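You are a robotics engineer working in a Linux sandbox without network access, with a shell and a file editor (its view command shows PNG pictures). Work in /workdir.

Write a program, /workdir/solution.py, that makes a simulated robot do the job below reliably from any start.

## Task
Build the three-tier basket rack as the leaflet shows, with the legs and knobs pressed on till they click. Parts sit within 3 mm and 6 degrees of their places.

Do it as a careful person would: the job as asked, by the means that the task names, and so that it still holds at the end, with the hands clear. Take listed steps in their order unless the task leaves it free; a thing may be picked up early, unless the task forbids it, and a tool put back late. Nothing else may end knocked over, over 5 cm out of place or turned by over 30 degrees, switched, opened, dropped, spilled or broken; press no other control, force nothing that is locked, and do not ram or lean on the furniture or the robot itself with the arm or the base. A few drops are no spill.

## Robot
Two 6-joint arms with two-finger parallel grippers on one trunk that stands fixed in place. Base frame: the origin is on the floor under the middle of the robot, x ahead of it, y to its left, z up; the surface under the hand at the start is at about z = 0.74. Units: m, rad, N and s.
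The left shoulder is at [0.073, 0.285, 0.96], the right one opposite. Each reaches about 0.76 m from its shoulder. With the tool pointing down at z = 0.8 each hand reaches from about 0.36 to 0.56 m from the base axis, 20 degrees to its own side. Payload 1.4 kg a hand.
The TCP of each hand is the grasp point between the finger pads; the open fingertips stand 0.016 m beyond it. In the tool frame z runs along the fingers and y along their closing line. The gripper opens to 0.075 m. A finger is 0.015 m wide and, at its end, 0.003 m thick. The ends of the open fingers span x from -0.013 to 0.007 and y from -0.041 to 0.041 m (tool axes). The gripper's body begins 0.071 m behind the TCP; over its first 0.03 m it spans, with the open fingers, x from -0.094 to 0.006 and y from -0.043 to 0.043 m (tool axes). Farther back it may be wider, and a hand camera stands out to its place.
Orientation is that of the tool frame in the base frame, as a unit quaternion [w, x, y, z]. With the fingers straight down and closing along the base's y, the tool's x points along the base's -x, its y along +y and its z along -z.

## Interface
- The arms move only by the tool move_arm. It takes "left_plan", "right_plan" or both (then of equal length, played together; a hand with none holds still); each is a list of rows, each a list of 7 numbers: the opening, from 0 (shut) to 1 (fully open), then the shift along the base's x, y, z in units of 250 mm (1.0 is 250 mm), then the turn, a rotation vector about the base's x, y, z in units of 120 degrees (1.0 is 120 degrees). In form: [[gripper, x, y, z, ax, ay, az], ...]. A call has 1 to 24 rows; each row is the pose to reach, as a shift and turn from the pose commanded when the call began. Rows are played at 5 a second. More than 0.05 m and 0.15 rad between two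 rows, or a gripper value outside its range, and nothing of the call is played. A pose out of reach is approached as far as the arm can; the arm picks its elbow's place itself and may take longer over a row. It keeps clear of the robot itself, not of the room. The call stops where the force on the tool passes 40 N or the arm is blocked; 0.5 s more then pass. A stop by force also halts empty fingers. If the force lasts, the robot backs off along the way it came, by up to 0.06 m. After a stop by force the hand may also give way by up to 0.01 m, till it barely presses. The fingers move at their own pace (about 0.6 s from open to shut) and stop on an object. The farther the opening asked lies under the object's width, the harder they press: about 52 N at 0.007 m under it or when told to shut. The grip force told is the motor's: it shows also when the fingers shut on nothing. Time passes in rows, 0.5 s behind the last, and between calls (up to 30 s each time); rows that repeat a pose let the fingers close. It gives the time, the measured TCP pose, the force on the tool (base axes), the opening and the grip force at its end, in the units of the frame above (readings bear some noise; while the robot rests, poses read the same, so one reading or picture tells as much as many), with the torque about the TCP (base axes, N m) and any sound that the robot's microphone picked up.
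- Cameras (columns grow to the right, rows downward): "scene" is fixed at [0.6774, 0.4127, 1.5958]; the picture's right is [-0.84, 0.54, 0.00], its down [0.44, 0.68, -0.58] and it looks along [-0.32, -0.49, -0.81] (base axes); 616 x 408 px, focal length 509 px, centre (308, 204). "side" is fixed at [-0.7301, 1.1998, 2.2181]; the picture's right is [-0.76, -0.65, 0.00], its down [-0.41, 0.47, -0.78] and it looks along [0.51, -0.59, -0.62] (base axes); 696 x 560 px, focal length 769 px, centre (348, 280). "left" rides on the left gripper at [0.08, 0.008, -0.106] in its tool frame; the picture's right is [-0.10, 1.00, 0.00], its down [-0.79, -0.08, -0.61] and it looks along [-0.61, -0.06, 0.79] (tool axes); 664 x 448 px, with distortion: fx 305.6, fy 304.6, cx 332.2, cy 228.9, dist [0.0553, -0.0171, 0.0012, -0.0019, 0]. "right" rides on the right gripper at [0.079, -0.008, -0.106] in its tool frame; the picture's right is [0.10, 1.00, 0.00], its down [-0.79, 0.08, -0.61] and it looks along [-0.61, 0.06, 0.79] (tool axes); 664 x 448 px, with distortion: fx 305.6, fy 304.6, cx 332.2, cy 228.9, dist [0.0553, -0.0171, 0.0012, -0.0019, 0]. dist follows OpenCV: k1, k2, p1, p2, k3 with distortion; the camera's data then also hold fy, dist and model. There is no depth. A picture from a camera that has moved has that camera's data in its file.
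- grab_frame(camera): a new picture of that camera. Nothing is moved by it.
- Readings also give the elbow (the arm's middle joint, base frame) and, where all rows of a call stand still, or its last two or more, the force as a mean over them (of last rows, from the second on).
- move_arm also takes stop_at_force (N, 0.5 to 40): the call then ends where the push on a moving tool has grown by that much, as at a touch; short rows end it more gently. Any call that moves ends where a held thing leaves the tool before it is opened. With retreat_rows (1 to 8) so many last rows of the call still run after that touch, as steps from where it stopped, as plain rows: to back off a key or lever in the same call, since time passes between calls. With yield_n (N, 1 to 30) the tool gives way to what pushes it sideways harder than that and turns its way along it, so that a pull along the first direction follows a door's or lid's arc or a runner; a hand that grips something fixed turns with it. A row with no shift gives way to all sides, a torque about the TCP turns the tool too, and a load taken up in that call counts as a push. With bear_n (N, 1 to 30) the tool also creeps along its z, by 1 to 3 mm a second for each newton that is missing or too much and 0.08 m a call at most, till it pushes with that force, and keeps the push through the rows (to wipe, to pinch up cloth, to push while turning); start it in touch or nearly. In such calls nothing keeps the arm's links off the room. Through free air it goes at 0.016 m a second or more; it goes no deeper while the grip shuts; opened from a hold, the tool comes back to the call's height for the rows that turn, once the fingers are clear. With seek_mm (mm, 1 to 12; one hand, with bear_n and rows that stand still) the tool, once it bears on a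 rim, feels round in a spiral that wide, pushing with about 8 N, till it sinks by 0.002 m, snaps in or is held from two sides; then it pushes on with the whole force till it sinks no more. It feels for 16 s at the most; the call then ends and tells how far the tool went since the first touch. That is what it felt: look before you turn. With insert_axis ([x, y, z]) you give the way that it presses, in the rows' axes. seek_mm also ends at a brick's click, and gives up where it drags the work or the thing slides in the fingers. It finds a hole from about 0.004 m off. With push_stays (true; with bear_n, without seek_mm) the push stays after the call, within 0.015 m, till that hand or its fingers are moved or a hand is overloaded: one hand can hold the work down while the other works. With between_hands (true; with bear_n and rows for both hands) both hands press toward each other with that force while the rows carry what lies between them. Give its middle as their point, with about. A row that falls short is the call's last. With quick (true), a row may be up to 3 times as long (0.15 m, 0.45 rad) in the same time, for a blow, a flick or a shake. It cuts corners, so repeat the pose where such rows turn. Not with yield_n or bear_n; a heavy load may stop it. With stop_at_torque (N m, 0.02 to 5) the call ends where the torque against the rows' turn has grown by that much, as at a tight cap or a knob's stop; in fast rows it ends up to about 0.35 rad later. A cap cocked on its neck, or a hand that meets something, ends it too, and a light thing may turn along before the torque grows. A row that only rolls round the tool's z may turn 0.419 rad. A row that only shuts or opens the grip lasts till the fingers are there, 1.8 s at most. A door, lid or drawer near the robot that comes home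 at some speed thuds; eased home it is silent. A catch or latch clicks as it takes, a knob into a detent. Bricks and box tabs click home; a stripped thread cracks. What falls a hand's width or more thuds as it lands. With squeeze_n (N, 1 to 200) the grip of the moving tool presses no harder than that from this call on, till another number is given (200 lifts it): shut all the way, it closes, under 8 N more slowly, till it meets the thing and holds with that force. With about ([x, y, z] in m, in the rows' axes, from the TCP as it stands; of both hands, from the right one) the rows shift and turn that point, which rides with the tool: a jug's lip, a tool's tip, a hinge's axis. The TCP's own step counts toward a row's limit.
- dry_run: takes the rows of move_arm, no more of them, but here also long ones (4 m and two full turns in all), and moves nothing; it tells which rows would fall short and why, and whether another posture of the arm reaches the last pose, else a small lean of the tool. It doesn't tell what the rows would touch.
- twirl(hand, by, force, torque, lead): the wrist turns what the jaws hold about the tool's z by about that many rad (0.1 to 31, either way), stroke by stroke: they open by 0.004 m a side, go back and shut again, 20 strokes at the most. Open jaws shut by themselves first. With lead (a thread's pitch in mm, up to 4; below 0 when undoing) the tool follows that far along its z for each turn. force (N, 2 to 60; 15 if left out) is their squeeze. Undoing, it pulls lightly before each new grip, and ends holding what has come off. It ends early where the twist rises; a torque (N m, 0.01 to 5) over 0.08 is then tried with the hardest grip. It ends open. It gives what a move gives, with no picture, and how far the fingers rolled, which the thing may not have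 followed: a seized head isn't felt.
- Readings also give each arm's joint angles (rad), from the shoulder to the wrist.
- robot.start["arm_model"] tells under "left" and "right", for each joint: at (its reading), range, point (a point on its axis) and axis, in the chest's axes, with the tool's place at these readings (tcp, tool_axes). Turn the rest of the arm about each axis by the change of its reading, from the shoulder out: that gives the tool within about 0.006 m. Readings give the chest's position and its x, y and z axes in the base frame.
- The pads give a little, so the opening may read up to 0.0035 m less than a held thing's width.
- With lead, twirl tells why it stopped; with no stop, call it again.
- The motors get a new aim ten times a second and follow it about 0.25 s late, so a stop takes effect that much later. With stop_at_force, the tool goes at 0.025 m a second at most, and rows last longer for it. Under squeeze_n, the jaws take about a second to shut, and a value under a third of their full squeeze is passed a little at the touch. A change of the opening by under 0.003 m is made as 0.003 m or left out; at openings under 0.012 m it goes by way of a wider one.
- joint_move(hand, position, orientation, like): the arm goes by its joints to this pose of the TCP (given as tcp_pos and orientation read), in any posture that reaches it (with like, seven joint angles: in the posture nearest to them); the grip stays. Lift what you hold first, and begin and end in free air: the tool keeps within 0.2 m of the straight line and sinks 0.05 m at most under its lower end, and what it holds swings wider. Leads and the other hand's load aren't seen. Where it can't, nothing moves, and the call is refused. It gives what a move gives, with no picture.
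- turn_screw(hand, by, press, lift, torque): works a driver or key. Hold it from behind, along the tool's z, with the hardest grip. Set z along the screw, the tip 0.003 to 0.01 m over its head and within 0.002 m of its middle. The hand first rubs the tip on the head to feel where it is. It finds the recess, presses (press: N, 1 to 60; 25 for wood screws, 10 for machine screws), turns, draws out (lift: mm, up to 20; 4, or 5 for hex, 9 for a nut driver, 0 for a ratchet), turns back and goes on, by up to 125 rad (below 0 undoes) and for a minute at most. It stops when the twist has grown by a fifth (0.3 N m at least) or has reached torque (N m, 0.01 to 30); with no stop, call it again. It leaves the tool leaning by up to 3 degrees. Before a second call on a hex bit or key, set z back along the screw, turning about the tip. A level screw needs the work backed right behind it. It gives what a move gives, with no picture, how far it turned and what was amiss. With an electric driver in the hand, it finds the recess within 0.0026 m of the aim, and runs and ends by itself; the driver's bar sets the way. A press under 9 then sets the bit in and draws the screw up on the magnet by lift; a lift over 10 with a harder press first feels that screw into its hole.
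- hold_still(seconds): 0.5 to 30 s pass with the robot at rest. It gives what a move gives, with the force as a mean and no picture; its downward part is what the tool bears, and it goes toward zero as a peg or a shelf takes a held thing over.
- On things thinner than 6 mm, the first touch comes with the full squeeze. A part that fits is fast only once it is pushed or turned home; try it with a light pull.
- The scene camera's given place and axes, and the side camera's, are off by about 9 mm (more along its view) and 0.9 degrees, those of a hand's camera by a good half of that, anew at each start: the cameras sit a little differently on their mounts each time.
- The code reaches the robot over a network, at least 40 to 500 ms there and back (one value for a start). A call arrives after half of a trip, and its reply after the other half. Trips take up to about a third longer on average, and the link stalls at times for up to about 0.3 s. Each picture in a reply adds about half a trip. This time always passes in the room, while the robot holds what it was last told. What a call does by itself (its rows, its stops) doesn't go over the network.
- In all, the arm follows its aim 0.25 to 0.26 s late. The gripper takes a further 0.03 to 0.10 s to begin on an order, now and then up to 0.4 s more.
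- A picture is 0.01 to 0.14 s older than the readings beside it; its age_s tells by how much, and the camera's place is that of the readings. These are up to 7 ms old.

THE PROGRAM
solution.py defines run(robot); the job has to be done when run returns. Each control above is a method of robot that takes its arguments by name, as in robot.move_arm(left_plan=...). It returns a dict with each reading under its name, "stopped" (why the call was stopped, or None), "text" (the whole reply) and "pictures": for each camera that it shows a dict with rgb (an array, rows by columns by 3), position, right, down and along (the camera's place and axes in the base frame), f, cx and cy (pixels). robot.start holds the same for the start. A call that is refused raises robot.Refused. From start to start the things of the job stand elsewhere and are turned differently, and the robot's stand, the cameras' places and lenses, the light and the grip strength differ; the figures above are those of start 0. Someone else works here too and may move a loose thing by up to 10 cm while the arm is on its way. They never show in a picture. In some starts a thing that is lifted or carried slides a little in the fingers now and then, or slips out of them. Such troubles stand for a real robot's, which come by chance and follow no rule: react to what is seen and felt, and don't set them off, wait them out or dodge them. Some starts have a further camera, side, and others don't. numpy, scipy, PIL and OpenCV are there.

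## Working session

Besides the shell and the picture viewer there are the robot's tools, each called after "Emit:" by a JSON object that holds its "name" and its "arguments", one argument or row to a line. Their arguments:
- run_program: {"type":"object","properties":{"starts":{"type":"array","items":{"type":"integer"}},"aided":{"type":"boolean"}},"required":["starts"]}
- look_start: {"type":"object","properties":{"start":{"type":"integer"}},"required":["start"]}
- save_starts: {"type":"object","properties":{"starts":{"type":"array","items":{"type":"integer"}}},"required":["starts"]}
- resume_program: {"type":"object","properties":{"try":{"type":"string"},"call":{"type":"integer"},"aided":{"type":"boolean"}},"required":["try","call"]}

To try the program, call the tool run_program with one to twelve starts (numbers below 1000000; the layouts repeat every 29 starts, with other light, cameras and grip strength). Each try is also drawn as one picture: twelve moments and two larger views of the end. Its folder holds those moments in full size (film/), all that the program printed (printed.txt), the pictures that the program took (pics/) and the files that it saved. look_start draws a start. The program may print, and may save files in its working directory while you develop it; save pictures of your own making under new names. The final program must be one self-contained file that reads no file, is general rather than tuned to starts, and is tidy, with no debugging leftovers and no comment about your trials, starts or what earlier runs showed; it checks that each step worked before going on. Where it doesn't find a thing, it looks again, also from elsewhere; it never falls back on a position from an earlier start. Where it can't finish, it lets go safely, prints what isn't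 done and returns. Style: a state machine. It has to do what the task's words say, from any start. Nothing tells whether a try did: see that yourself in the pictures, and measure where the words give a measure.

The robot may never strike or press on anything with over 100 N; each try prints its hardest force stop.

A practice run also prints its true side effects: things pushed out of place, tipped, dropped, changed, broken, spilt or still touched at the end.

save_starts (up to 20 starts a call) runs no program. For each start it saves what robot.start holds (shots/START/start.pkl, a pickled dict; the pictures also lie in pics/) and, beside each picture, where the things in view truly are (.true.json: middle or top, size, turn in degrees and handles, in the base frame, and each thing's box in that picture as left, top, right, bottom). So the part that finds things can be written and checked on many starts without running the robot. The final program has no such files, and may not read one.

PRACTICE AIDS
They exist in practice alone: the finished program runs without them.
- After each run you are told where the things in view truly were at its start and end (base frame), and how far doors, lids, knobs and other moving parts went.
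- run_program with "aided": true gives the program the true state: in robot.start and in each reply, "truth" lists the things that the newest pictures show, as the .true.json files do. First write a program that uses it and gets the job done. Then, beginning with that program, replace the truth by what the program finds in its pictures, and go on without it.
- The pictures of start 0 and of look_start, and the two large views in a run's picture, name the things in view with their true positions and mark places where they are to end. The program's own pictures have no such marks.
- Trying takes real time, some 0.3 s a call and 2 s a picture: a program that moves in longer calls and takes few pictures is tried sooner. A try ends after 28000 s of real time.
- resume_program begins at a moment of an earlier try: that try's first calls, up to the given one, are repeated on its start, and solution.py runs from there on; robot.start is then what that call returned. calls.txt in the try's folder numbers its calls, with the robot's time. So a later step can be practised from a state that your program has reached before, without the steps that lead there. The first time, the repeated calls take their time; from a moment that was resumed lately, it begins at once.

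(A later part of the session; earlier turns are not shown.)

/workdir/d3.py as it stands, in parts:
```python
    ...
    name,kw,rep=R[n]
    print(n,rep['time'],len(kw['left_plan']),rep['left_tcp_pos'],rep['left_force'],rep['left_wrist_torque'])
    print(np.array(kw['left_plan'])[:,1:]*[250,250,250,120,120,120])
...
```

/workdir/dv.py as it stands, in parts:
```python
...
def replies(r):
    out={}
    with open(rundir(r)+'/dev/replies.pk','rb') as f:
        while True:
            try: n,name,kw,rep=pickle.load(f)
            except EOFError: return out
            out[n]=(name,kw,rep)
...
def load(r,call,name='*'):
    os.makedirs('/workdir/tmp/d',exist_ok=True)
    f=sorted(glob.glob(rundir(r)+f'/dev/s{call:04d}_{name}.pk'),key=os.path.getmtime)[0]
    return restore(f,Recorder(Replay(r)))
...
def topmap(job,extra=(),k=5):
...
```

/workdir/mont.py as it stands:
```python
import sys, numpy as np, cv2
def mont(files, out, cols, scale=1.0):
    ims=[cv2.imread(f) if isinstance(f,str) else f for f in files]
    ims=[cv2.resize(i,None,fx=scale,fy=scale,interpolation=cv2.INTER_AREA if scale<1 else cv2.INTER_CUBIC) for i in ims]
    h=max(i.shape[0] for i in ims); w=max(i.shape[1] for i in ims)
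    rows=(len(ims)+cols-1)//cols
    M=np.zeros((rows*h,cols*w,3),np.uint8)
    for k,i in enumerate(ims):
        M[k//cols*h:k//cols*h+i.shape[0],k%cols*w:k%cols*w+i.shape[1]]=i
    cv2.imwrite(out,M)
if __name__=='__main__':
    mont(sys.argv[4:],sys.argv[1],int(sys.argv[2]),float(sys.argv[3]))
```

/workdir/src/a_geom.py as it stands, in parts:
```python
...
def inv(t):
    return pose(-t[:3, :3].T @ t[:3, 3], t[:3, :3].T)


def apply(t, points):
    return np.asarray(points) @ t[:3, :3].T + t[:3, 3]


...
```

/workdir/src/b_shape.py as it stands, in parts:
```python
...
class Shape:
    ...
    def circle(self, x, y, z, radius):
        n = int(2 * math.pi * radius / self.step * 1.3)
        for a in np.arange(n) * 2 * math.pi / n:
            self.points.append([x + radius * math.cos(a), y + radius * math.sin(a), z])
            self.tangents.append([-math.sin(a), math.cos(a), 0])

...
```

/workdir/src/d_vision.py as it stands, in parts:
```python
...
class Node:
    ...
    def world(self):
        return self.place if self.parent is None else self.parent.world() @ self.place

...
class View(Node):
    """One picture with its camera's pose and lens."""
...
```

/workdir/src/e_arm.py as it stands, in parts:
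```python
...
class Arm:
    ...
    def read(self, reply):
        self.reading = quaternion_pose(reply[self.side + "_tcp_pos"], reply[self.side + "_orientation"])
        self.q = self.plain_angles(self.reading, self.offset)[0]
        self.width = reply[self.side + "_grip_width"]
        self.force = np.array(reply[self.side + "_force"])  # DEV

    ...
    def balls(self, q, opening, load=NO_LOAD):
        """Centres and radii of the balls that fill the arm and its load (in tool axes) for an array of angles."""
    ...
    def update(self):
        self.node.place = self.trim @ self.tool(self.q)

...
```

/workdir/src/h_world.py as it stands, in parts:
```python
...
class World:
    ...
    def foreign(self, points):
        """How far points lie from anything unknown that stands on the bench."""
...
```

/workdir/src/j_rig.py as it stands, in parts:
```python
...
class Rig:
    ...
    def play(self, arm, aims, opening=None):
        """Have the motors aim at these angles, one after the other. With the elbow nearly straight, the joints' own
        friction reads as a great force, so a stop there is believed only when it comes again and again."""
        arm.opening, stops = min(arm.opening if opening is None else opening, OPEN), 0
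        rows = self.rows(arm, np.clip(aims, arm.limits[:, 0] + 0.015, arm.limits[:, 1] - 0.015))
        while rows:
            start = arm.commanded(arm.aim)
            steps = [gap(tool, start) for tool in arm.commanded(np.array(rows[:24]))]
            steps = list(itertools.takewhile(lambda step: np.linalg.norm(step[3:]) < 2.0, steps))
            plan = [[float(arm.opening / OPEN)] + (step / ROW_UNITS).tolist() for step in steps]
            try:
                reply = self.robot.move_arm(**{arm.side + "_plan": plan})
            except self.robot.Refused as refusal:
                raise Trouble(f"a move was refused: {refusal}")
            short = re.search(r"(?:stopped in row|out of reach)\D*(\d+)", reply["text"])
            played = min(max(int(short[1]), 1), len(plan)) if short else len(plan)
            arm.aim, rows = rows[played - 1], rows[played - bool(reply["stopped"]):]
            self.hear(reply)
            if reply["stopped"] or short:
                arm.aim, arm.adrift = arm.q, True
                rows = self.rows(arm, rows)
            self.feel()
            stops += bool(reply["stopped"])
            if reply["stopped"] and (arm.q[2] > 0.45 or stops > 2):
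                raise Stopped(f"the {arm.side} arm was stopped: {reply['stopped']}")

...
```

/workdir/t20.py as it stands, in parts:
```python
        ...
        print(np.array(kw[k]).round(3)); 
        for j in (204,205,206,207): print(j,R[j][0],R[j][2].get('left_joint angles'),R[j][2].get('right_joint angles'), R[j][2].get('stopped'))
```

```bash
cd /workdir && cat tmp/v.py; sed -n 1,60p dv.py; ls runs/033_start186/dev | head -30; sed -n 1,183p src/z_dev.py
```

```text
import cv2,glob,numpy as np,sys
run=sys.argv[1]; ims=[]
for c in sys.argv[2:]:
    f=sorted(glob.glob(f'runs/{run}/dev/v{int(c):04d}_*.jpg'))
    if f: im=cv2.resize(cv2.imread(f[-1]),(664,448),interpolation=cv2.INTER_AREA)
    else:
        exec(open('dv.py').read()); im=cv2.resize(pic(run,int(c)),(664,448))
    cv2.putText(im,str(c),(5,20),0,.7,(0,0,255),2); ims.append(im)
n=3 if len(ims)!=4 else 2
while len(ims)%n: ims.append(ims[0]*0)
cv2.imwrite('tmp/a.png',np.vstack([np.hstack(ims[k:k+n]) for k in range(0,len(ims),n)]))
import pickle,glob,time,os,sys
for f in sorted(glob.glob('/workdir/src/[a-w]_*.py'))+['/workdir/src/z_dev.py']: exec(compile(open(f).read(),f,'exec'))
sys.path.insert(0,'/workdir')
from mont import mont
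def rundir(r): return sorted(glob.glob(f'/workdir/runs/{r}*'),key=len)[0]
def replies(r):
    out={}
    with open(rundir(r)+'/dev/replies.pk','rb') as f:
        while True:
            try: n,name,kw,rep=pickle.load(f)
            except EOFError: return out
            out[n]=(name,kw,rep)
class Replay:
    def __init__(s,r):
        s.rep=replies(r); s.start=pickle.load(open(rundir(r)+'/dev/start.pk','rb')); s.Refused=Exception
    def __getattr__(s,name):
        def call(**kw):
            if DEV['calls'] not in s.rep: raise SystemExit('replay over')
            n,k,rep=s.rep[DEV['calls']]
            if n!=name or (name=='grab_frame' and k!=kw): raise SystemExit(f'replay diverged at {DEV["calls"]}: {n} vs {name}')
            return dict(rep,pictures={c:dict(p,rgb=cv2.imdecode(p['rgb'],1)) for c,p in rep['pictures'].items()})
        return call
def load(r,call,name='*'):
    os.makedirs('/workdir/tmp/d',exist_ok=True)
    f=sorted(glob.glob(rundir(r)+f'/dev/s{call:04d}_{name}.pk'),key=os.path.getmtime)[0]
    return restore(f,Recorder(Replay(r)))
def scatter(pts,xr,yr,title='',size=(330,230)):
    im=np.full((size[1],size[0],3),255,np.uint8); P=lambda x,y:(int((x-xr[0])/(xr[1]-xr[0])*size[0]),int((yr[1]-y)/(yr[1]-yr[0])*size[1]))
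    for y in np.linspace(*yr,7)[1:-1]: cv2.line(im,P(xr[0],y),P(xr[1],y),(225,225,225),1); cv2.putText(im,f'{y:.3g}',P(xr[0],y),0,.35,(0,0,0),1)
    for x in np.linspace(*xr,5)[1:-1]: cv2.putText(im,f'{x:.2g}',(P(x,0)[0],size[1]-3),0,.35,(0,0,0),1)
    C=dict(r=(0,0,255),b=(255,0,0),g=(0,160,0),y=(0,200,220),k=(0,0,0))
    for x,y,c,m in pts: cv2.drawMarker(im,P(x,y),C[c],cv2.MARKER_DIAMOND if m else cv2.MARKER_TILTED_CROSS,6,1)
    cv2.putText(im,title,(40,12),0,.4,(0,0,0),1); cv2.rectangle(im,(0,0),(size[0]-1,size[1]-1),(0,0,0),1); return im
def pic(r,call,R={}):
    if r not in R: R.clear(); R[r]=replies(r)
    return cv2.imdecode(list(R[r][call][2]['pictures'].values())[0]['rgb'],1)[...,::-1].copy()
def topmap(job,extra=(),k=5):
    W=job.world; h=np.logical_and.accumulate(W.unknown,2).sum(2)
    im=np.full(h.shape+(3,),255,np.uint8); im[W.cleanness<=0]=(200,230,255); im[h>0]=np.stack([200-h*9]*3,-1)[h>0]
    im=cv2.resize(im[::-1,::-1],None,fx=k,fy=k,interpolation=cv2.INTER_NEAREST)
    P=lambda p:np.stack([(BENCH_HIGH[1]-p[...,1])/CELL*k+k/2,(BENCH_HIGH[0]-p[...,0])/CELL*k+k/2],-1).astype(np.int32)
    C=dict(green=(0,160,0),yellow=(0,200,230),red=(0,0,220),blue=(255,0,0),white=(255,0,255),black=(0,0,0),wood=(40,90,150))
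    for b in W.bodies(): cv2.polylines(im,[cv2.convexHull(P(apply(b.world(),b.shape.corners)))],True,C[b.colour],1)
    cv2.polylines(im,[cv2.convexHull(P(apply(job.foreman.site.world(),BASKET.shape.corners)))],True,(255,255,0),1)
    for a in W.arms: cv2.circle(im,tuple(int(v) for v in P(a.foot)),int(.6/CELL*k),(200,200,0),1)
    cv2.line(im,tuple(int(v) for v in P(np.array([W.near,1]))),tuple(int(v) for v in P(np.array([W.near,-1]))),(0,128,0),1)
    for p in extra: cv2.circle(im,tuple(int(v) for v in P(np.asarray(p))),2,(0,0,255),-1)
    return im
import re
def events(pat,runs):
    out=[]
    for d in sorted(glob.glob(f'/workdir/runs/{runs}')):
        for l in open(d+'/log.txt'):
            if re.search(pat,l): out.append((os.path.basename(d),int(l[1:].split()[0]),l.strip()))
    return out
_RC={}
class CachedReplay(Replay):
    def __init__(s,r):
        if r not in _RC: _RC.clear(); _RC[r]=Replay(r)
        s.__dict__.update(_RC[r].__dict__)
replies.pk
s0000_survey.pk
s0025_decide.pk
s0025_take.pk
s0031_put.pk
s0038_decide.pk
s0038_take.pk
s0044_decide.pk
s0044_recover.pk
s0044_take.pk
s0050_put.pk
s0058_decide.pk
s0058_take.pk
s0064_put.pk
s0071_decide.pk
s0071_take.pk
s0077_put.pk
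s0085_decide.pk
s0085_take.pk
s0089_decide.pk
s0089_recover.pk
s0089_search.pk
s0093_decide.pk
s0093_take.pk
s0096_decide.pk
s0096_recover.pk
s0096_take.pk
s0101_put.pk
s0109_decide.pk
s0109_take.pk


# ---------------------------------------------------------------- DEV
import pickle, gzip, os, time, sys, traceback, glob
np.set_printoptions(precision=2, suppress=True, linewidth=170)
S6 = np.array([1e3] * 3 + [57.3] * 3)
DEV = dict(calls=0, t0=time.time(), log=None, replies=[], simt=0.0, shown=0)


def log(*a):
    line = f"[{DEV['calls']} {DEV['simt']:.0f}s {time.process_time():.0f}c] " + " ".join(str(x) for x in a)
    if DEV["log"]:
        DEV["log"].write(line + "\n"); DEV["log"].flush()
    else:
        print(line)


def describe(plan):
    def one(s):
        return f"{s.arm.side[0]} c{s.cost:.1f} at{s.tool[:3,3]*1e3//1} tilt{angle_between(-EZ,s.tool[:3,2])/DEG:.0f}"
    g = plan.take.grasp
    if isinstance(plan.take, Drag):
        return log("PLAN DRAG", plan.take.at.colour, one(plan.take), plan.take.shift * 1e3 // 1)
    if not plan.put:
        t = plan.take
        return log("PLAN RAKE", t.at.kind.name, t.at.middle()[:2] * 1e3 // 1, one(t), f"roll{t.q[5]/DEG:.0f} pull{np.linalg.norm(t.tools[2]-t.tools[1])*1e3:.0f} beyond{np.linalg.norm((apply(t.tool,EZ*.014)-t.at.middle())[:2])*1e3:.0f}")
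    log("PLAN", plan.take.at.colour, plan.take.at.kind.name, one(plan.take), "->", "pass " + one(plan.give) + " " + one(plan.receive) + " ->" if plan.give else "",
        "SEAT" if plan.put.at.parent else "spot", one(plan.put), "grasp", g.tool[:3, 3] * 1e3 // 1, g.tool[:3, 2])


def drawn(v, bodies, s=1.5, others=()):
    im = cv2.resize(v.rgb[..., ::-1].astype(np.uint8), None, fx=s, fy=s, interpolation=cv2.INTER_CUBIC)
    for b in bodies:
        P, u, n, o = v.outline(b, list(bodies) + list(others))
        for p, k in zip(u, o):
            cv2.circle(im, (int(((p[0] + .5) * s - .5) * 16), int(((p[1] + .5) * s - .5) * 16)), 11, (255, 0, 255) if k else (255, 255, 0), -1, cv2.LINE_AA, 4)
    return im


def show(view, bodies, others=()):
    if DEV.get("dir"):
        DEV["shown"] += 1
        cv2.imwrite(f"{DEV['dir']}/v{DEV['calls']:04d}_{DEV['shown']}.jpg", drawn(view, bodies, 1.5, others))


def constants():
    out = {"TRUNK": TRUNK, "PALM": PALM}
    for k in (BASKET, DIVIDER, LEG, KNOB, CUP, HOLDER):
        out["K" + k.name] = k; out["S" + k.name] = k.shape
    return out


class Saver(pickle.Pickler):
    def persistent_id(self, obj):
        if isinstance(obj, Recorder): return "robot"
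        if isinstance(obj, type) and obj.__module__ == Node.__module__: return "T" + obj.__name__
        if isinstance(obj, Grasp):
            for k in (BASKET, DIVIDER, LEG, KNOB, CUP):
                if any(obj is g for g in k.grasps): return ("G", k.name, obj.tool.tobytes(), obj.width)
        if isinstance(obj, (Kind, Shape)):
            return next(n for n, c in constants().items() if c is obj)
        return None


class Loader(pickle.Unpickler):
    def persistent_load(self, pid):
        if pid == "robot": return self.robot
        if isinstance(pid, tuple):
            tool = np.frombuffer(pid[2]).reshape(4, 4).copy()
            return next((g for g in constants()["K" + pid[1]].grasps if np.allclose(g.tool, tool, atol=1e-6)), Grasp(tool, pid[3], 0))
        if pid[0] == "T" and pid != "TRUNK": return globals()[pid[1:]]
        return constants()[pid]


def checkpoint(job, state):
    log("STATE", state.__name__)
    if DEV.get("dir"):
        field, job.world.field = job.world.field, None
        pairs, job.mover.planner.pairs = job.mover.planner.pairs, {}
        with gzip.open(f"{DEV['dir']}/s{DEV['calls']:04d}_{state.__name__}.pk", "wb", 1) as f:
            Saver(f).dump((job, state.__name__, RANDOM.bit_generator.state, DEV["calls"]))
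        job.world.field, job.mover.planner.pairs = field, pairs


def restore(path, robot):
    loader = Loader(gzip.open(path)); loader.robot = robot
    job, name, RANDOM.bit_generator.state, DEV["calls"] = loader.load()
    for k, v in dict(dragged=0, stuck=[], reserved=[], costs={}, waiting=[]).items(): job.foreman.__dict__.setdefault(k, v)
    for p in job.world.bodies(): p.__dict__.setdefault('moves', 0)
    for s in sum(job.foreman.steps, []): s.__dict__.setdefault('drop', 0.0); s.__dict__.setdefault('guide', None if s.kind is BASKET else s.parent)
    return job, getattr(job, name)


class Recorder:
    def __init__(self, robot):
        self.robot, self.start = robot, robot.start
        self.Refused = getattr(robot, "Refused", Exception)

    def __getattr__(self, name):
        def call(**kw):
            DEV["calls"] += 1
            reply = getattr(self.robot, name)(**kw)
            DEV["simt"] = reply.get("time", DEV["simt"])
            if DEV.get("dir"):
                with open(f"{DEV['dir']}/replies.pk", "ab") as f:
                    light = dict(reply, pictures={c: dict(p, rgb=cv2.imencode(".png", p["rgb"], [cv2.IMWRITE_PNG_COMPRESSION, 1])[1]) for c, p in (reply.get("pictures") or {}).items()})
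                    pickle.dump((DEV["calls"], name, kw, light), f)
            if name != "grab_frame":
                odd = [l for l in reply["text"].split("\n") if l.strip() and not l.startswith(("left_", "right_", "time", "chest", "left joints", "right joints", "stops so far"))]
                if odd: log("  TEXT", " | ".join(odd)[:400])
            return reply
        return call


FORCE_DRAGS = False


def force_drags(stages):
    plain, stages = Foreman.plan, list(stages)

    def plan(self):
        k = next(k for k, step in enumerate(self.steps) if any(not seat.part for seat in step))
        if k in stages:
            stages.remove(k)
            top = max((b for b in self.world.parts if b.built and b.kind is BASKET), key=lambda b: b.middle()[2])
            takes, here = self.takes(top), self.site.place
            for _ in range(40):
                shift = np.array([RANDOM.uniform(max(self.world.near + 0.082, 0.41), 0.47), RANDOM.uniform(-0.09, 0.05), here[2, 3]]) - here[:3, 3]
                drags = self.planner.drags(takes, shift, 0, []) if np.linalg.norm(shift) > 0.03 else []
                if drags:
                    self.dragged = 0
                    return Plan(drags[0])
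            log("no forced drag", k, len(takes))
        return plain(self)
    Foreman.plan = plan


FORCE_DIVIDER = False


def force_divider(mode):
    plain, left = Foreman.bring, [2]

    def bring(self, takes):
        seat = self.step()[0]
        if seat.kind is DIVIDER and seat.parent.colour == "red" and left[0] and takes and not takes[0].arm.held:
            left[0] -= 1
            takes = [take for take in takes if take.at in self.supply()]
            if mode == 1:
                plan = self.planner.connect(DIVIDER, [t for t in takes if abs(t.grasp.tool[0, 3]) > 0.028], self.puts(seat, []), [], False)
            else:
                plan = self.planner.connect(DIVIDER, takes, [p for p in self.puts(seat, []) if p.arm is not takes[0].arm], [])
            log("forced divider", mode, bool(plan))
            if plan:
                return plan
        return plain(self, takes)
    Foreman.bring = bring


def run(robot):
    if FORCE_DIVIDER and int(abs(robot.start["right_tcp_pos"][0]) * 1e4) % 3:
        force_divider(int(abs(robot.start["right_tcp_pos"][0]) * 1e4) % 3)
    if FORCE_DRAGS and int(abs(robot.start["right_tcp_pos"][0]) * 1e4) % 2:
        force_drags(np.random.default_rng(int(abs(robot.start["right_tcp_pos"][1]) * 1e4)).choice(np.arange(1, 10), 4, False))
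    os.makedirs("dev", exist_ok=True)
    DEV["dir"] = "dev"; DEV["log"] = open("log.txt", "w")
    rec = Recorder(robot)
    pickle.dump(robot.start, open("dev/start.pk", "wb"))
    global print
    say = print
    print = lambda *a: (log("PRINT", *a), say(*a))
    try:
        if RESUME:
            job, state = restore(RESUME, rec)
            state = getattr(job, RESUME_STATE) if RESUME_STATE else state
        else:
            job = Job(rec); state = job.survey
        job.run(state)
    except SystemExit:
        pass
    except Exception:
        log(traceback.format_exc()); say(traceback.format_exc()[-600:])
    say("calls", DEV["calls"], "sim", DEV["simt"], "cpu", round(time.process_time()), "real", round(time.time() - DEV["t0"]))
```

```bash
cd /workdir && ls runs/033_start186/dev | grep -E "v00(3|4)|v03(2|3)"; cat > tmp/q.py <<'EOF'
exec(open('dv.py').read())
R=replies('033_start186')
for c in list(range(36,46))+list(range(325,333)):
    n,kw,rep=R[c]
    print(c,n,list(kw)[:2], len(list(kw.values())[0]) if n=='move_arm' else '', np.array(rep.get('left_tcp_pos',[0]))*1e3, rep.get('left_force'), rep.get('left_grip_width'), rep.get('stopped'), rep.get('left_joint angles'))
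EOF
python3 tmp/q.py
```

```text
v0038_2.jpg
v0041_3.jpg
v0047_4.jpg
v0320_69.jpg
v0323_70.jpg
v0328_71.jpg
v0334_72.jpg
v0339_73.jpg
36 move_arm ['left_plan'] 2 [306.3  59.2 769.5] [0.7, -0.3, -0.2] 0.0742 None [0.737, 0.667, 0.0, 1.813, 0.642, 1.585, 0.353]
37 move_arm ['left_plan'] 5 [306.2  60.9 813.7] [0.7, -0.2, -2.7] 0.0742 None [0.733, 0.567, 0.0, 1.775, 0.778, 1.583, 0.351]
38 grab_frame ['camera']  [0.] None None None None
39 move_arm ['left_plan'] 2 [306.8  59.6 814.4] [0.5, 0.1, -2.6] 0.0361 None [0.735, 0.565, 0.0, 1.773, 0.777, 1.585, 0.351]
40 move_arm ['left_plan'] 24 [493.4 298.  802. ] [-1.1, -0.7, -1.6] 0.0361 None [-0.08, 0.82, 0.0, 1.384, 0.929, 1.595, 1.182]
41 grab_frame ['camera']  [0.] None None None None
42 move_arm ['left_plan'] 11 [496.1 300.2 796.2] [-9.1, -2.2, 15.4] 0.0356 None [-0.075, 0.817, 0.0, 1.41, 0.881, 1.623, 1.196]
43 move_arm ['left_plan'] 2 [496.1 300.2 796.2] [-8.8, -3.0, 14.9] 0.0356 None [-0.075, 0.817, 0.0, 1.41, 0.881, 1.623, 1.196]
44 move_arm ['left_plan'] 6 [495.6 298.9 840.2] [-0.6, 0.0, -2.5] 0.0361 None [-0.07, 0.756, 0.0, 1.333, 1.025, 1.627, 1.197]
45 move_arm ['left_plan'] 15 [463.6 327.7 820.9] [3.9, -0.6, -0.1] 0.0361 None [0.007, 0.749, 0.0, 1.436, 0.934, 1.602, -0.609]
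325 move_arm ['left_plan'] 2 [528.6 -32.4 905.3] [0.1, 0.0, 0.7] 0.0361 None [0.604, 0.576, 0.0, 1.747, -0.26, 1.511, -0.047]
326 move_arm ['left_plan'] 6 [497.3  -5.9 926.4] [3.1, -3.7, -0.6] 0.0361 None [0.592, 0.403, 0.0, 1.923, -0.264, 1.499, -0.051]
327 move_arm ['left_plan'] 20 [442.5 369.5 802.1] [-0.5, 0.0, -0.4] 0.0361 None [-0.178, 0.627, 0.0, 1.716, 0.635, 1.621, 0.182]
328 grab_frame ['camera']  [0.] None None None None
329 move_arm ['left_plan'] 11 [448.3 369.5 786.4] [-9.3, -2.4, 12.5] 0.0358 None [-0.18, 0.667, 0.0, 1.716, 0.585, 1.609, 0.169]
330 move_arm ['left_plan'] 2 [448.3 369.5 786.4] [-9.6, -1.1, 12.9] 0.0358 None [-0.18, 0.667, 0.0, 1.716, 0.585, 1.609, 0.169]
331 move_arm ['left_plan'] 5 [440.2 368.1 830.6] [5.2, 1.8, -2.6] 0.0361 None [-0.182, 0.555, 0.0, 1.702, 0.707, 1.607, 0.169]
332 move_arm ['left_plan'] 15 [316.6  -8.3 929.4] [-3.5, 3.1, -1.9] 0.0361 None [0.941, 0.623, 0.0, 1.201, 1.274, 1.581, -0.578]
```

```bash
cd /workdir && python3 tmp/v.py 033_start186 41 47 328 334; ls runs/033_start186/film runs/033_start186/pics | head -30
```

```text
runs/033_start186/film:
00_0s.png
01_38s.png
02_106s.png
03_148s.png
04_220s.png
05_310s.png
06_434s.png
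07_603s.png
08_832s.png
09_973s.png
10_1142s.png
11_1311s.png

runs/033_start186/pics:
000_left.json
000_left.png
000_right.json
000_right.png
000_scene.json
000_scene.png
000_side.json
000_side.png
001_scene.json
001_scene.png
004_scene.json
004_scene.png
005_side.json
005_side.png
007_left.json
```

View /workdir/tmp/a.png

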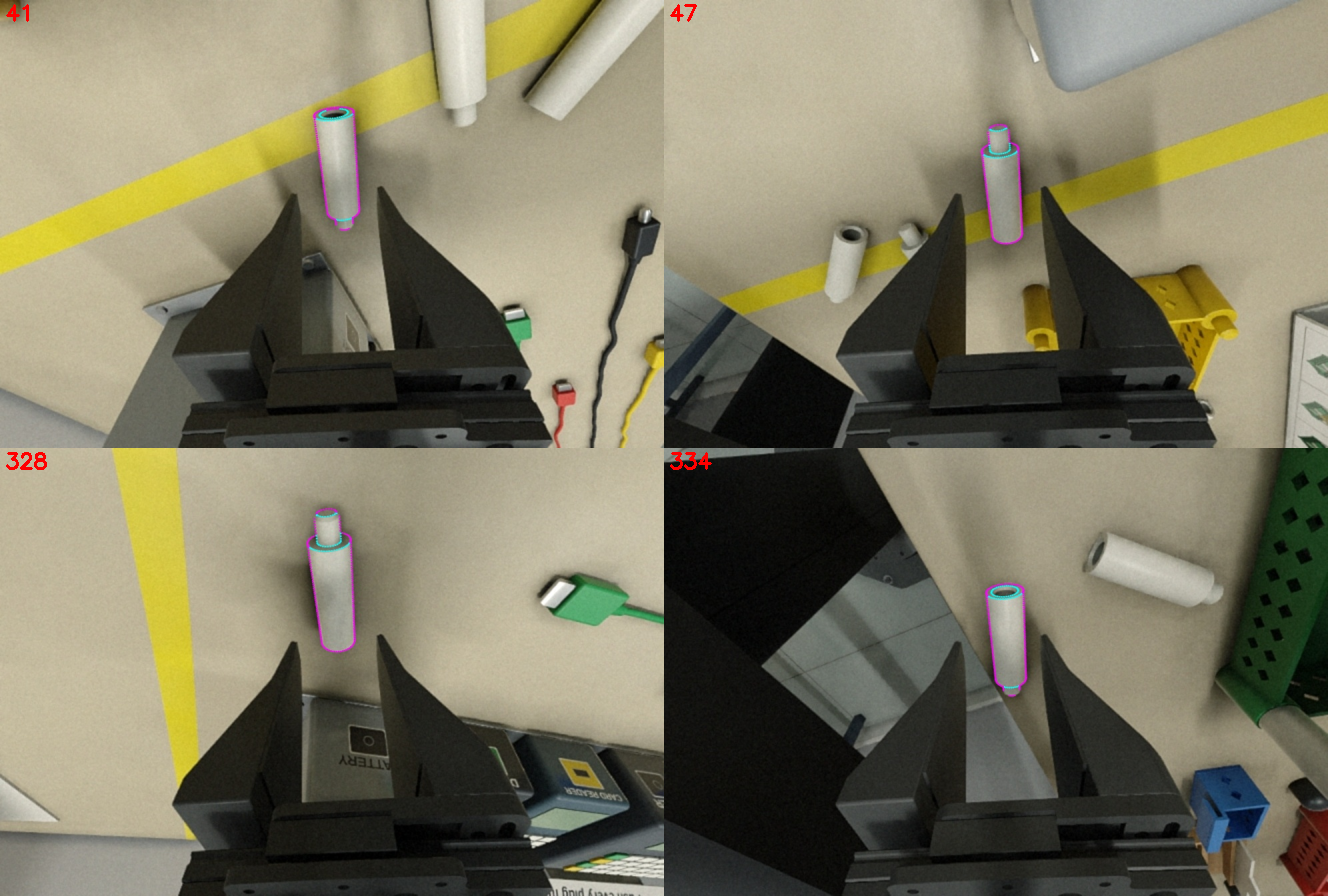

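```bash
cd /workdir && cat > tmp/q.py <<'EOF'
exec(open('dv.py').read())
a=cv2.imread('runs/033_start186/pics/004_scene.png'); b=cv2.imread('runs/033_start186/pics/005_side.png')
job,st=load('033_start186',44,'recover')
R=replies('033_start186')
def draw(im,cam,qs):
    p=R[4 if cam=='scene' else 5][2]['pictures'][cam]
    p=dict(p,rgb=cv2.imdecode(p['rgb'],1))
    v=View(p,job.rig.cameras[cam]); s=2
    im=cv2.resize(im,None,fx=s,fy=s,interpolation=cv2.INTER_CUBIC)
    for q,c in qs:
        C,r=job.rig.arms[0].balls(np.array(q),0.036)
        P=apply(inv(v.world()),C); u=P[:,:2]/P[:,2:]*p['f']+[p['cx'],p['cy']]
        for uu,rr,z in zip(u,r,P[:,2]): cv2.circle(im,tuple(int(x*s) for x in uu),int(rr/z*p['f']*s),c,1)
    return im
qs=[(np.delete(R[42][2]['left_joint angles'],2),(0,0,255)),(np.delete(R[329][2]['left_joint angles'],2),(255,0,0))]
A=draw(a,'scene',qs); B=draw(b,'side',qs)
print(A.shape,B.shape)
cv2.imwrite('tmp/a.png',np.vstack([A,B[150:900,80:80+A.shape[1]]]))
cv2.imwrite('tmp/b.png',topmap(job))
for q,c in qs:
    C,r=job.rig.arms[0].balls(np.array(q),0.036); print(np.c_[C,r][::3]*1e3//1)
EOF
python3 tmp/q.py; cat src/h_world.py
```

```text
(816, 1232, 3) (1120, 1392, 3)
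[[ 431.   93.  898.    1.]
 [ 467.   89.  881.    1.]
 [ 428.   92.  888.    1.]
 [ 464.   88.  872.    1.]
 [ 432.   97.  897.    1.]
 [ 467.   93.  880.    1.]
 [ 427.   96.  885.    1.]
 [ 472.   98.  891.    1.]
 [ 431.  102.  895.    1.]
 [ 466.   98.  876.    1.]
 [ 436.  108.  908.    2.]
 [ 472.  104.  889.    2.]
 [ 430.  107.  890.    2.]
 [ 465.  103.  871.    2.]
 [ 435.  116.  905.    2.]
 [ 472.  112.  884.    2.]
 [ 428.  115.  885.    2.]
 [ 481.  122.  902.    4.]
 [ 433.  126.  901.    4.]
 [ 473.  121.  878.    4.]
 [ 440.  139.  928.    7.]
 [ 484.  134.  896.    7.]
 [ 425.  138.  888.    7.]
 [ 499.  148.  920.   10.]
 [ 429.  153.  907.   10.]
 [ 481.  146.  869.   10.]
 [ 435.  168.  933.   13.]
 [ 494.  161.  889.   13.]
 [ 455.  193.  962.   23.]
 [ 447.  192.  940.   23.]
 [ 438.  191.  917.   23.]
 [ 430.  190.  895.   23.]
 [ 472.  215.  917.   42.]
 [ 484.  218.  951.   25.]
 [ 448.  220.  849.   16.]
 [ 499.  268.  988.   52.]
 [ 394.  275. 1049.   48.]
 [ 274.  284. 1141.   60.]]
[[ 352.   68.  927.    1.]
 [ 361.   64.  889.    1.]
 [ 343.   69.  924.    1.]
 [ 352.   66.  886.    1.]
 [ 352.   72.  927.    1.]
 [ 360.   68.  889.    1.]
 [ 340.   74.  923.    1.]
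 [ 374.   71.  893.    1.]
 [ 351.   77.  926.    1.]
 [ 359.   74.  887.    1.]
 [ 366.   81.  931.    2.]
 [ 373.   77.  891.    2.]
 [ 348.   84.  925.    2.]
 [ 355.   80.  885.    2.]
 [ 365.   89.  930.    2.]
 [ 371.   86.  889.    2.]
 [ 344.   93.  923.    2.]
 [ 392.   92.  893.    4.]
 [ 362.  100.  930.    4.]
 [ 369.   96.  885.    4.]
 [ 389.  108.  942.    7.]
 [ 392.  104.  888.    7.]
 [ 349.  114.  928.    7.]
 [ 421.  113.  892.   10.]
 [ 369.  125.  938.   10.]
 [ 372.  121.  874.   10.]
 [ 395.  135.  951.   13.]
 [ 398.  131.  877.   13.]
 [ 435.  152.  955.   23.]
 [ 412.  156.  947.   23.]
 [ 390.  160.  939.   23.]
 [ 368.  164.  931.   23.]
 [ 415.  181.  915.   42.]
 [ 449.  177.  926.   25.]
 [ 350.  200.  890.   16.]
 [ 438.  232.  989.   52.]
 [ 346.  249. 1058.   48.]
 [ 243.  266. 1167.   60.]]


# ---------------------------------------------------------------- what is known of the bench

CELL = 0.01
CELLS = np.stack(np.meshgrid(*(np.arange(low, high + CELL / 2, CELL) for low, high in zip(BENCH_LOW, BENCH_HIGH)),
                             TABLE + CELL * np.arange(19), indexing="ij"), -1)
FAR = 0.04
WALL = 0.015


class World:
    """The parts found so far, the bench's near and right edges (a wall stands just beyond the right one), and the space
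    over the bench that no camera has yet seen to be empty."""

    def __init__(self, arms):
        self.arms = arms
        self.parts, self.ghosts = [], []
        self.unknown = np.ones(CELLS.shape[:3], bool)
        self.cleanness = np.zeros(CELLS.shape[:2])
        self.near, self.right = 0.385, -0.48
        self.field = None

    def bodies(self):
        return [body for part in self.parts for body in [part] + part.contents]

    def standing(self):
        """The bodies that no hand holds."""
        return [body for body in self.bodies() if all(body is not arm.held for arm in self.arms)]

    def lying(self):
        """The parts that lie on the bench by themselves."""
        return [part for part in self.parts if part.parent is None and not part.built]

    def remove(self, part):
        for group in [self.parts] + [other.contents for other in self.parts]:
            if part in group:
                group.remove(part)

    def carve(self, view):
        """Whatever lies between the camera and the bench or a known part is empty."""
        bench, known = (view.likeness("bench") > 0).astype(np.uint8), np.zeros(view.open.shape, np.uint8)
        for body in self.standing():
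            if body.middle()[2] < TABLE + 0.06:
                known |= cv2.dilate(view.silhouette(body.shape, body.world()), disc(3))
        plain = cv2.morphologyEx(bench | (view.likeness("yellow") > 0), cv2.MORPH_OPEN, disc(2))
        _, labels, stats, _ = cv2.connectedComponentsWithStats(plain | known)
        light = np.bincount(labels.ravel(), view.channels()[0].ravel()) / np.maximum(stats[:, 4], 1)
        plain &= ((stats[:, 4] > 0.05 * plain.size) | (light > -0.12))[labels]  # a dim island is some other thing
        plain = cv2.morphologyEx(plain | known, cv2.MORPH_CLOSE, disc(4))
        ok, at, _ = self.steeply_seen(view, CELLS[self.unknown])
        ok[ok] = plain[at] > 0
        self.unknown[self.unknown] = ~ok
        self.field = None
        ok, at, ranges = self.steeply_seen(view, CELLS[:, :, 0])
        to_dirt = cv2.distanceTransform(bench | known | (view.open == 0), cv2.DIST_L2, 3)[at] * ranges / view.focus[0]
        votes = np.where(to_dirt < 0.7 * CELL, -1.5, np.where(known[at], 0.2, 1)) * np.minimum(0.35 / ranges, 1) ** 2
        self.cleanness[ok] = np.clip(self.cleanness[ok] + votes, -1, 1.4)
        top = ndimage.binary_opening(~self.unknown[:, :, 0] & (self.cleanness > 0), np.ones((3, 3)))
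        self.near = min([0.385] + list(CELLS[top.sum(1) > 14, 0, 0, 0] - CELL))
        self.right = min([-0.48] + list(CELLS[0, top.sum(0) > 6, 0, 1] - CELL))

    @staticmethod
    def steeply_seen(view, points):
        """Which points a picture shows from above, and their pixels and ranges."""
        eye = view.world()[:3, 3]
        pixels, ok = view.shown(apply(inv(view.world()), points))
        ranges = np.linalg.norm(points - eye, axis=-1)
        ok &= eye[2] - points[..., 2] > 0.35 * ranges
        return ok, tuple(pixels[ok].round().astype(int).T[::-1]), ranges[ok]

    def foreign(self, points):
        """How far points lie from anything unknown that stands on the bench."""
        if self.field is None:
            solid = np.logical_and.accumulate(self.unknown, 2)
            solid[..., :2] &= solid[..., 2:3]
            solid = ndimage.binary_opening(solid, np.ones((2, 2, 1)))
            solid[(CELLS[..., 0] < self.near + 0.025) | (CELLS[..., 1] < self.right + 0.025)] = False
            padded = np.pad(solid, ((10, 10), (10, 10), (0, 10)))
            self.field = (ndimage.distance_transform_edt(~padded) - ndimage.distance_transform_edt(padded)) * CELL
        index = (points - CELLS[0, 0, 0]) / CELL + [10, 10, 0]
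        return ndimage.map_coordinates(self.field, index.T, order=1, mode="nearest") - 0.4 * CELL

    @staticmethod
    def under(points):
        """The index of the bench's cell under each point."""
        index = np.clip(((points[..., :2] - BENCH_LOW) / CELL).round().astype(int), 0, np.array(CELLS.shape[:2]) - 1)
        return index[..., 0], index[..., 1]

    def bare(self, points):
        """Whether the bench has been seen under each point."""
        return ~self.unknown[:, :, 0][self.under(points)]

    def clean(self, points):
        """Whether not even a thin thing, such as a cable, lies under each point."""
        return self.cleanness[self.under(points)] > 0

    def room(self, centres, radii, skip=(), other=None, far=FAR):
        """For each set of balls, how far it is from touching anything or the other balls, up to far."""
        sets = centres.reshape(-1, len(radii), 3)
        rooms = np.minimum((np.minimum(sets[..., 2] - TABLE, sets[..., 1] - self.right + WALL) - radii).min(1), far)
        clear = rooms > -5 * MM
        if clear.any():
            points, sizes = sets[clear].reshape(-1, 3), np.tile(radii, clear.sum())
            room = np.minimum(self.foreign(points) - sizes, np.repeat(rooms[clear], len(radii)))
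            lows, highs = (np.ascontiguousarray(points.T) + sign * (sizes + np.maximum(room, 0)) for sign in (-1, 1))
            near = (lows[0] < TRUNK.high[0] + 5 * MM) & (sizes < 0.053)
            room[near] = np.minimum(room[near], TRUNK.distance(points[near]) - sizes[near] - 5 * MM)
            for body in self.standing() + self.ghosts:
                if body not in skip:
                    place = body.world()
                    middle = apply(place, body.shape.middle)[:, None]
                    half = np.abs(place[:3, :3]) @ (body.shape.high - body.shape.low)[:, None] / 2
                    near = np.flatnonzero(((lows < middle + half) & (highs > middle - half)).all(0))
                    if len(near):
                        distances = body.shape.distance(apply(inv(place), points[near]))
                        room[near] = np.minimum(room[near], distances - sizes[near])
            if other:
                room = np.minimum(room, ball_room(points, *other, far + radii.max()) - sizes)
            rooms[clear] = room.reshape(-1, len(radii)).min(1)
        return rooms.reshape(centres.shape[:-2])


def ball_room(points, centres, radii, far=0.1):
    """How far each point lies outside all of these balls, up to far."""
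    room, reach = np.full(len(points), far), far + radii[:, None]
    near = np.arange(len(points))
    for axis, (low, high) in enumerate(zip((centres - reach).min(0), (centres + reach).max(0))):
        near = near[(points[near, axis] > low) & (points[near, axis] < high)]
    for chunk in np.array_split(near, len(near) // 4000 + 1):
        room[chunk] = np.minimum((cdist(points[chunk], centres) - radii).min(1), far)
    return room
```

View /workdir/tmp/a.png

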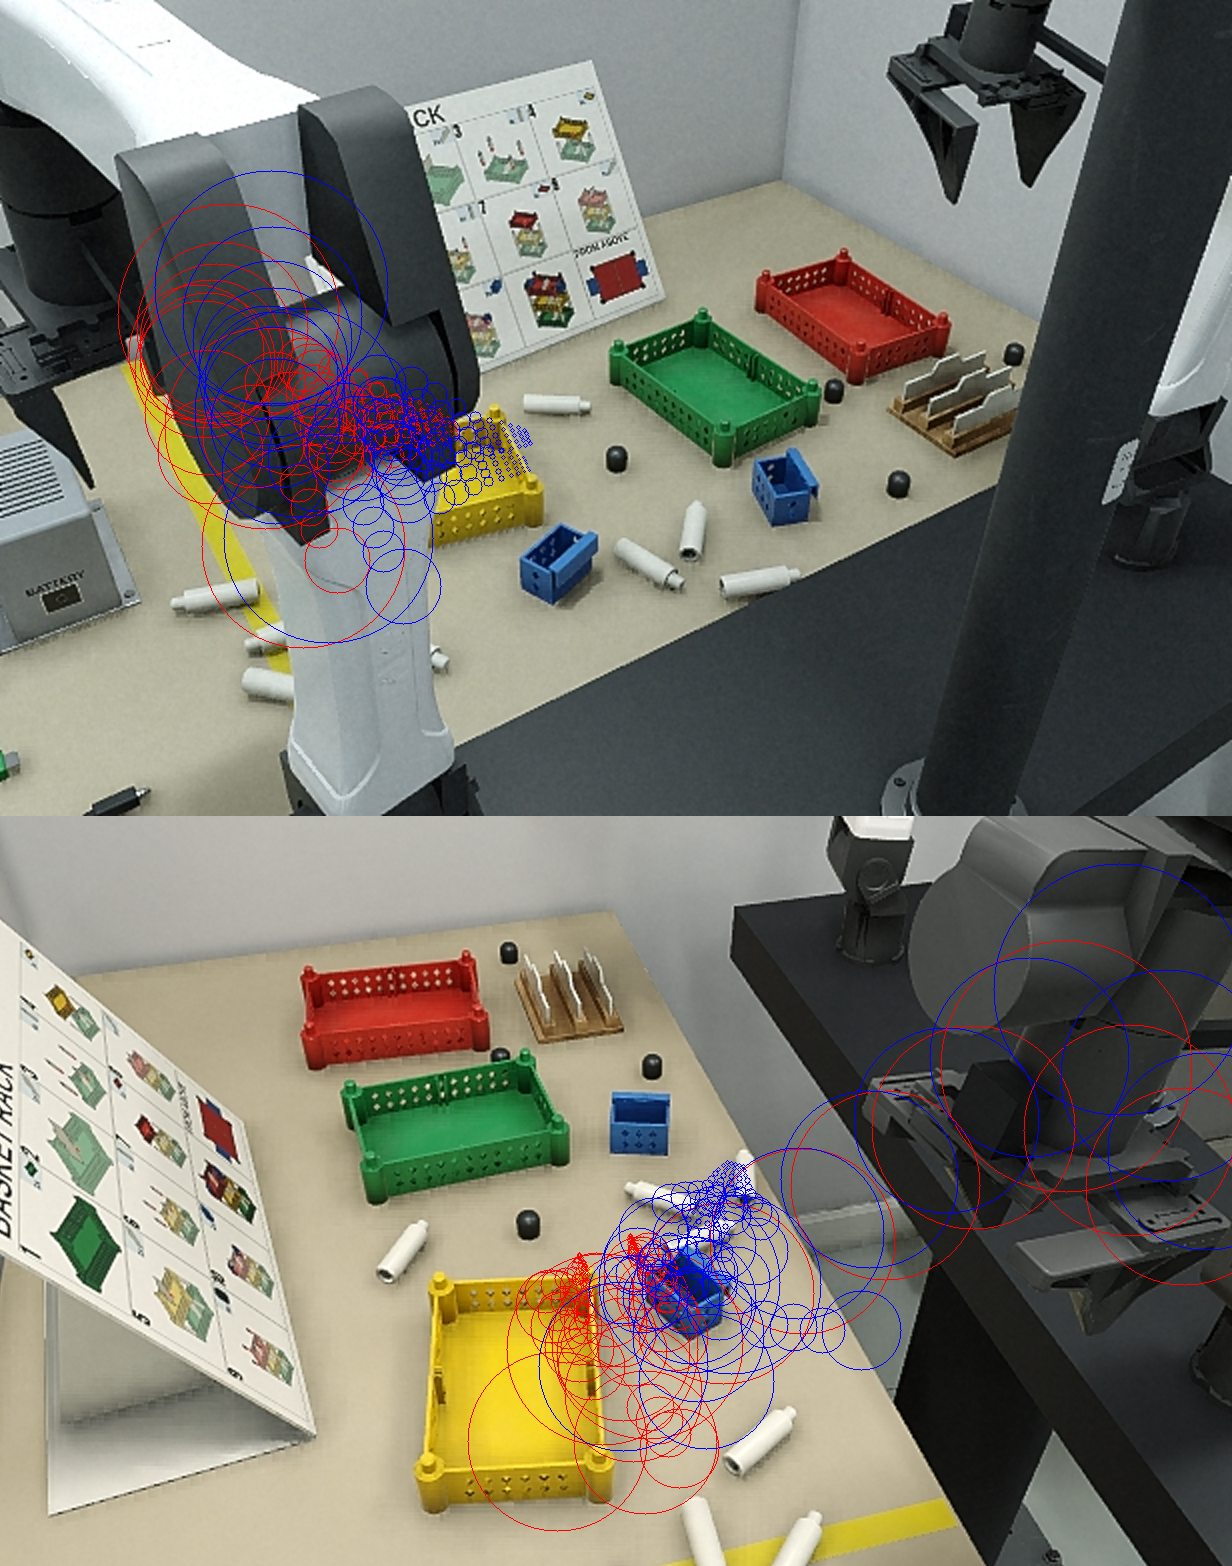

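```bash
cd /workdir && cat > tmp/q.py <<'EOF'
exec(open('dv.py').read())
R=replies('033_start186')
job,st=load('033_start186',38,'take')
job2,st=load('033_start186',44,'recover')
job3,st=load('033_start186',326,'take')
ims=[topmap(j) for j in (job,job3)]
cv2.imwrite('tmp/b.png',np.vstack(ims))
arm=job.rig.arms[0]
for j,c in ((job,42),(job3,329)):
    arm=j.rig.arms[0]
    arm.read(R[c][2]); arm.update()
    C,r=arm.balls(arm.q,0.036)
    f=j.world.foreign(C)-r
    k=np.argsort(f)[:4]
    print(c,arm.node.place[:3,3]*1e3//1, np.c_[C,r,f][k]*1e3//1)
    print(np.c_[C,r,f][r>0.015]*1e3//1)
EOF
python3 tmp/q.py; grep -n -i "battery\|dock\|laptop" runs/033_start186/*.txt | head
```

```text
42 [498. 297. 799.] [[547. 362. 886.  23.  17.]
 [556. 338. 968.  52.  29.]
 [519. 370. 913.  25.  30.]
 [519. 370. 885.  23.  30.]]
[[ 547.  362.  886.   23.   17.]
 [ 519.  370.  885.   23.   30.]
 [ 492.  379.  885.   23.   53.]
 [ 540.  339.  885.   23.   40.]
 [ 512.  348.  885.   23.   50.]
 [ 485.  356.  884.   23.   68.]
 [ 533.  316.  884.   23.   64.]
 [ 505.  325.  884.   23.   71.]
 [ 477.  333.  883.   23.   86.]
 [ 526.  293.  883.   23.   88.]
 [ 498.  302.  883.   23.   94.]
 [ 470.  310.  882.   23.  106.]
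 [ 508.  335.  910.   42.   43.]
 [ 507.  334.  940.   42.   49.]
 [ 506.  333.  975.   42.   66.]
 [ 519.  370.  913.   25.   30.]
 [ 470.  215.  905.   28.  177.]
 [ 480.  245.  913.   16.  158.]
 [ 486.  266.  915.   16.  137.]
 [ 493.  287.  918.   16.  116.]
 [ 556.  338.  968.   52.   29.]
 [ 529.  336. 1041.   52.   74.]
 [ 504.  334. 1040.   52.   85.]
 [ 458.  330. 1060.   48.  117.]
 [ 412.  327. 1081.   48.  152.]
 [ 366.  323. 1101.   48.  190.]
 [ 320.  319. 1121.   50.  229.]
 [ 274.  316. 1141.   60.  255.]
 [ 226.  312. 1096.   54.  297.]
 [ 178.  309. 1050.   54.  333.]]
329 [450. 365. 787.] [[512. 383. 967.  52.  23.]
 [510. 389. 884.  23.  33.]
 [520. 362. 885.  23.  35.]
 [506. 388. 912.  25.  36.]]
[[ 520.  362.  885.   23.   35.]
 [ 510.  389.  884.   23.   33.]
 [ 500.  417.  884.   23.   42.]
 [ 498.  354.  881.   23.   58.]
 [ 488.  381.  880.   23.   56.]
 [ 478.  409.  880.   23.   64.]
 [ 476.  346.  877.   23.   81.]
 [ 466.  373.  876.   23.   80.]
 [ 456.  401.  876.   23.   86.]
 [ 453.  338.  873.   23.  104.]
 [ 443.  365.  872.   23.  103.]
 [ 434.  392.  872.   23.  109.]
 [ 473.  376.  904.   42.   53.]
 [ 468.  375.  933.   42.   61.]
 [ 462.  373.  968.   42.   77.]
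 [ 506.  388.  912.   25.   36.]
 [ 356.  334.  883.   28.  191.]
 [ 385.  344.  894.   16.  173.]
 [ 405.  352.  900.   16.  151.]
 [ 425.  359.  905.   16.  130.]
 [ 512.  383.  967.   52.   23.]
 [ 476.  376. 1036.   52.   85.]
 [ 452.  372. 1032.   52.  103.]
 [ 410.  364. 1059.   48.  141.]
 [ 368.  356. 1086.   48.  179.]
 [ 326.  348. 1113.   48.  217.]
 [ 284.  341. 1141.   50.  255.]
 [ 243.  333. 1168.   60.  286.]
 [ 203.  326. 1116.   54.  331.]
 [ 163.  319. 1064.   54.  370.]]
```

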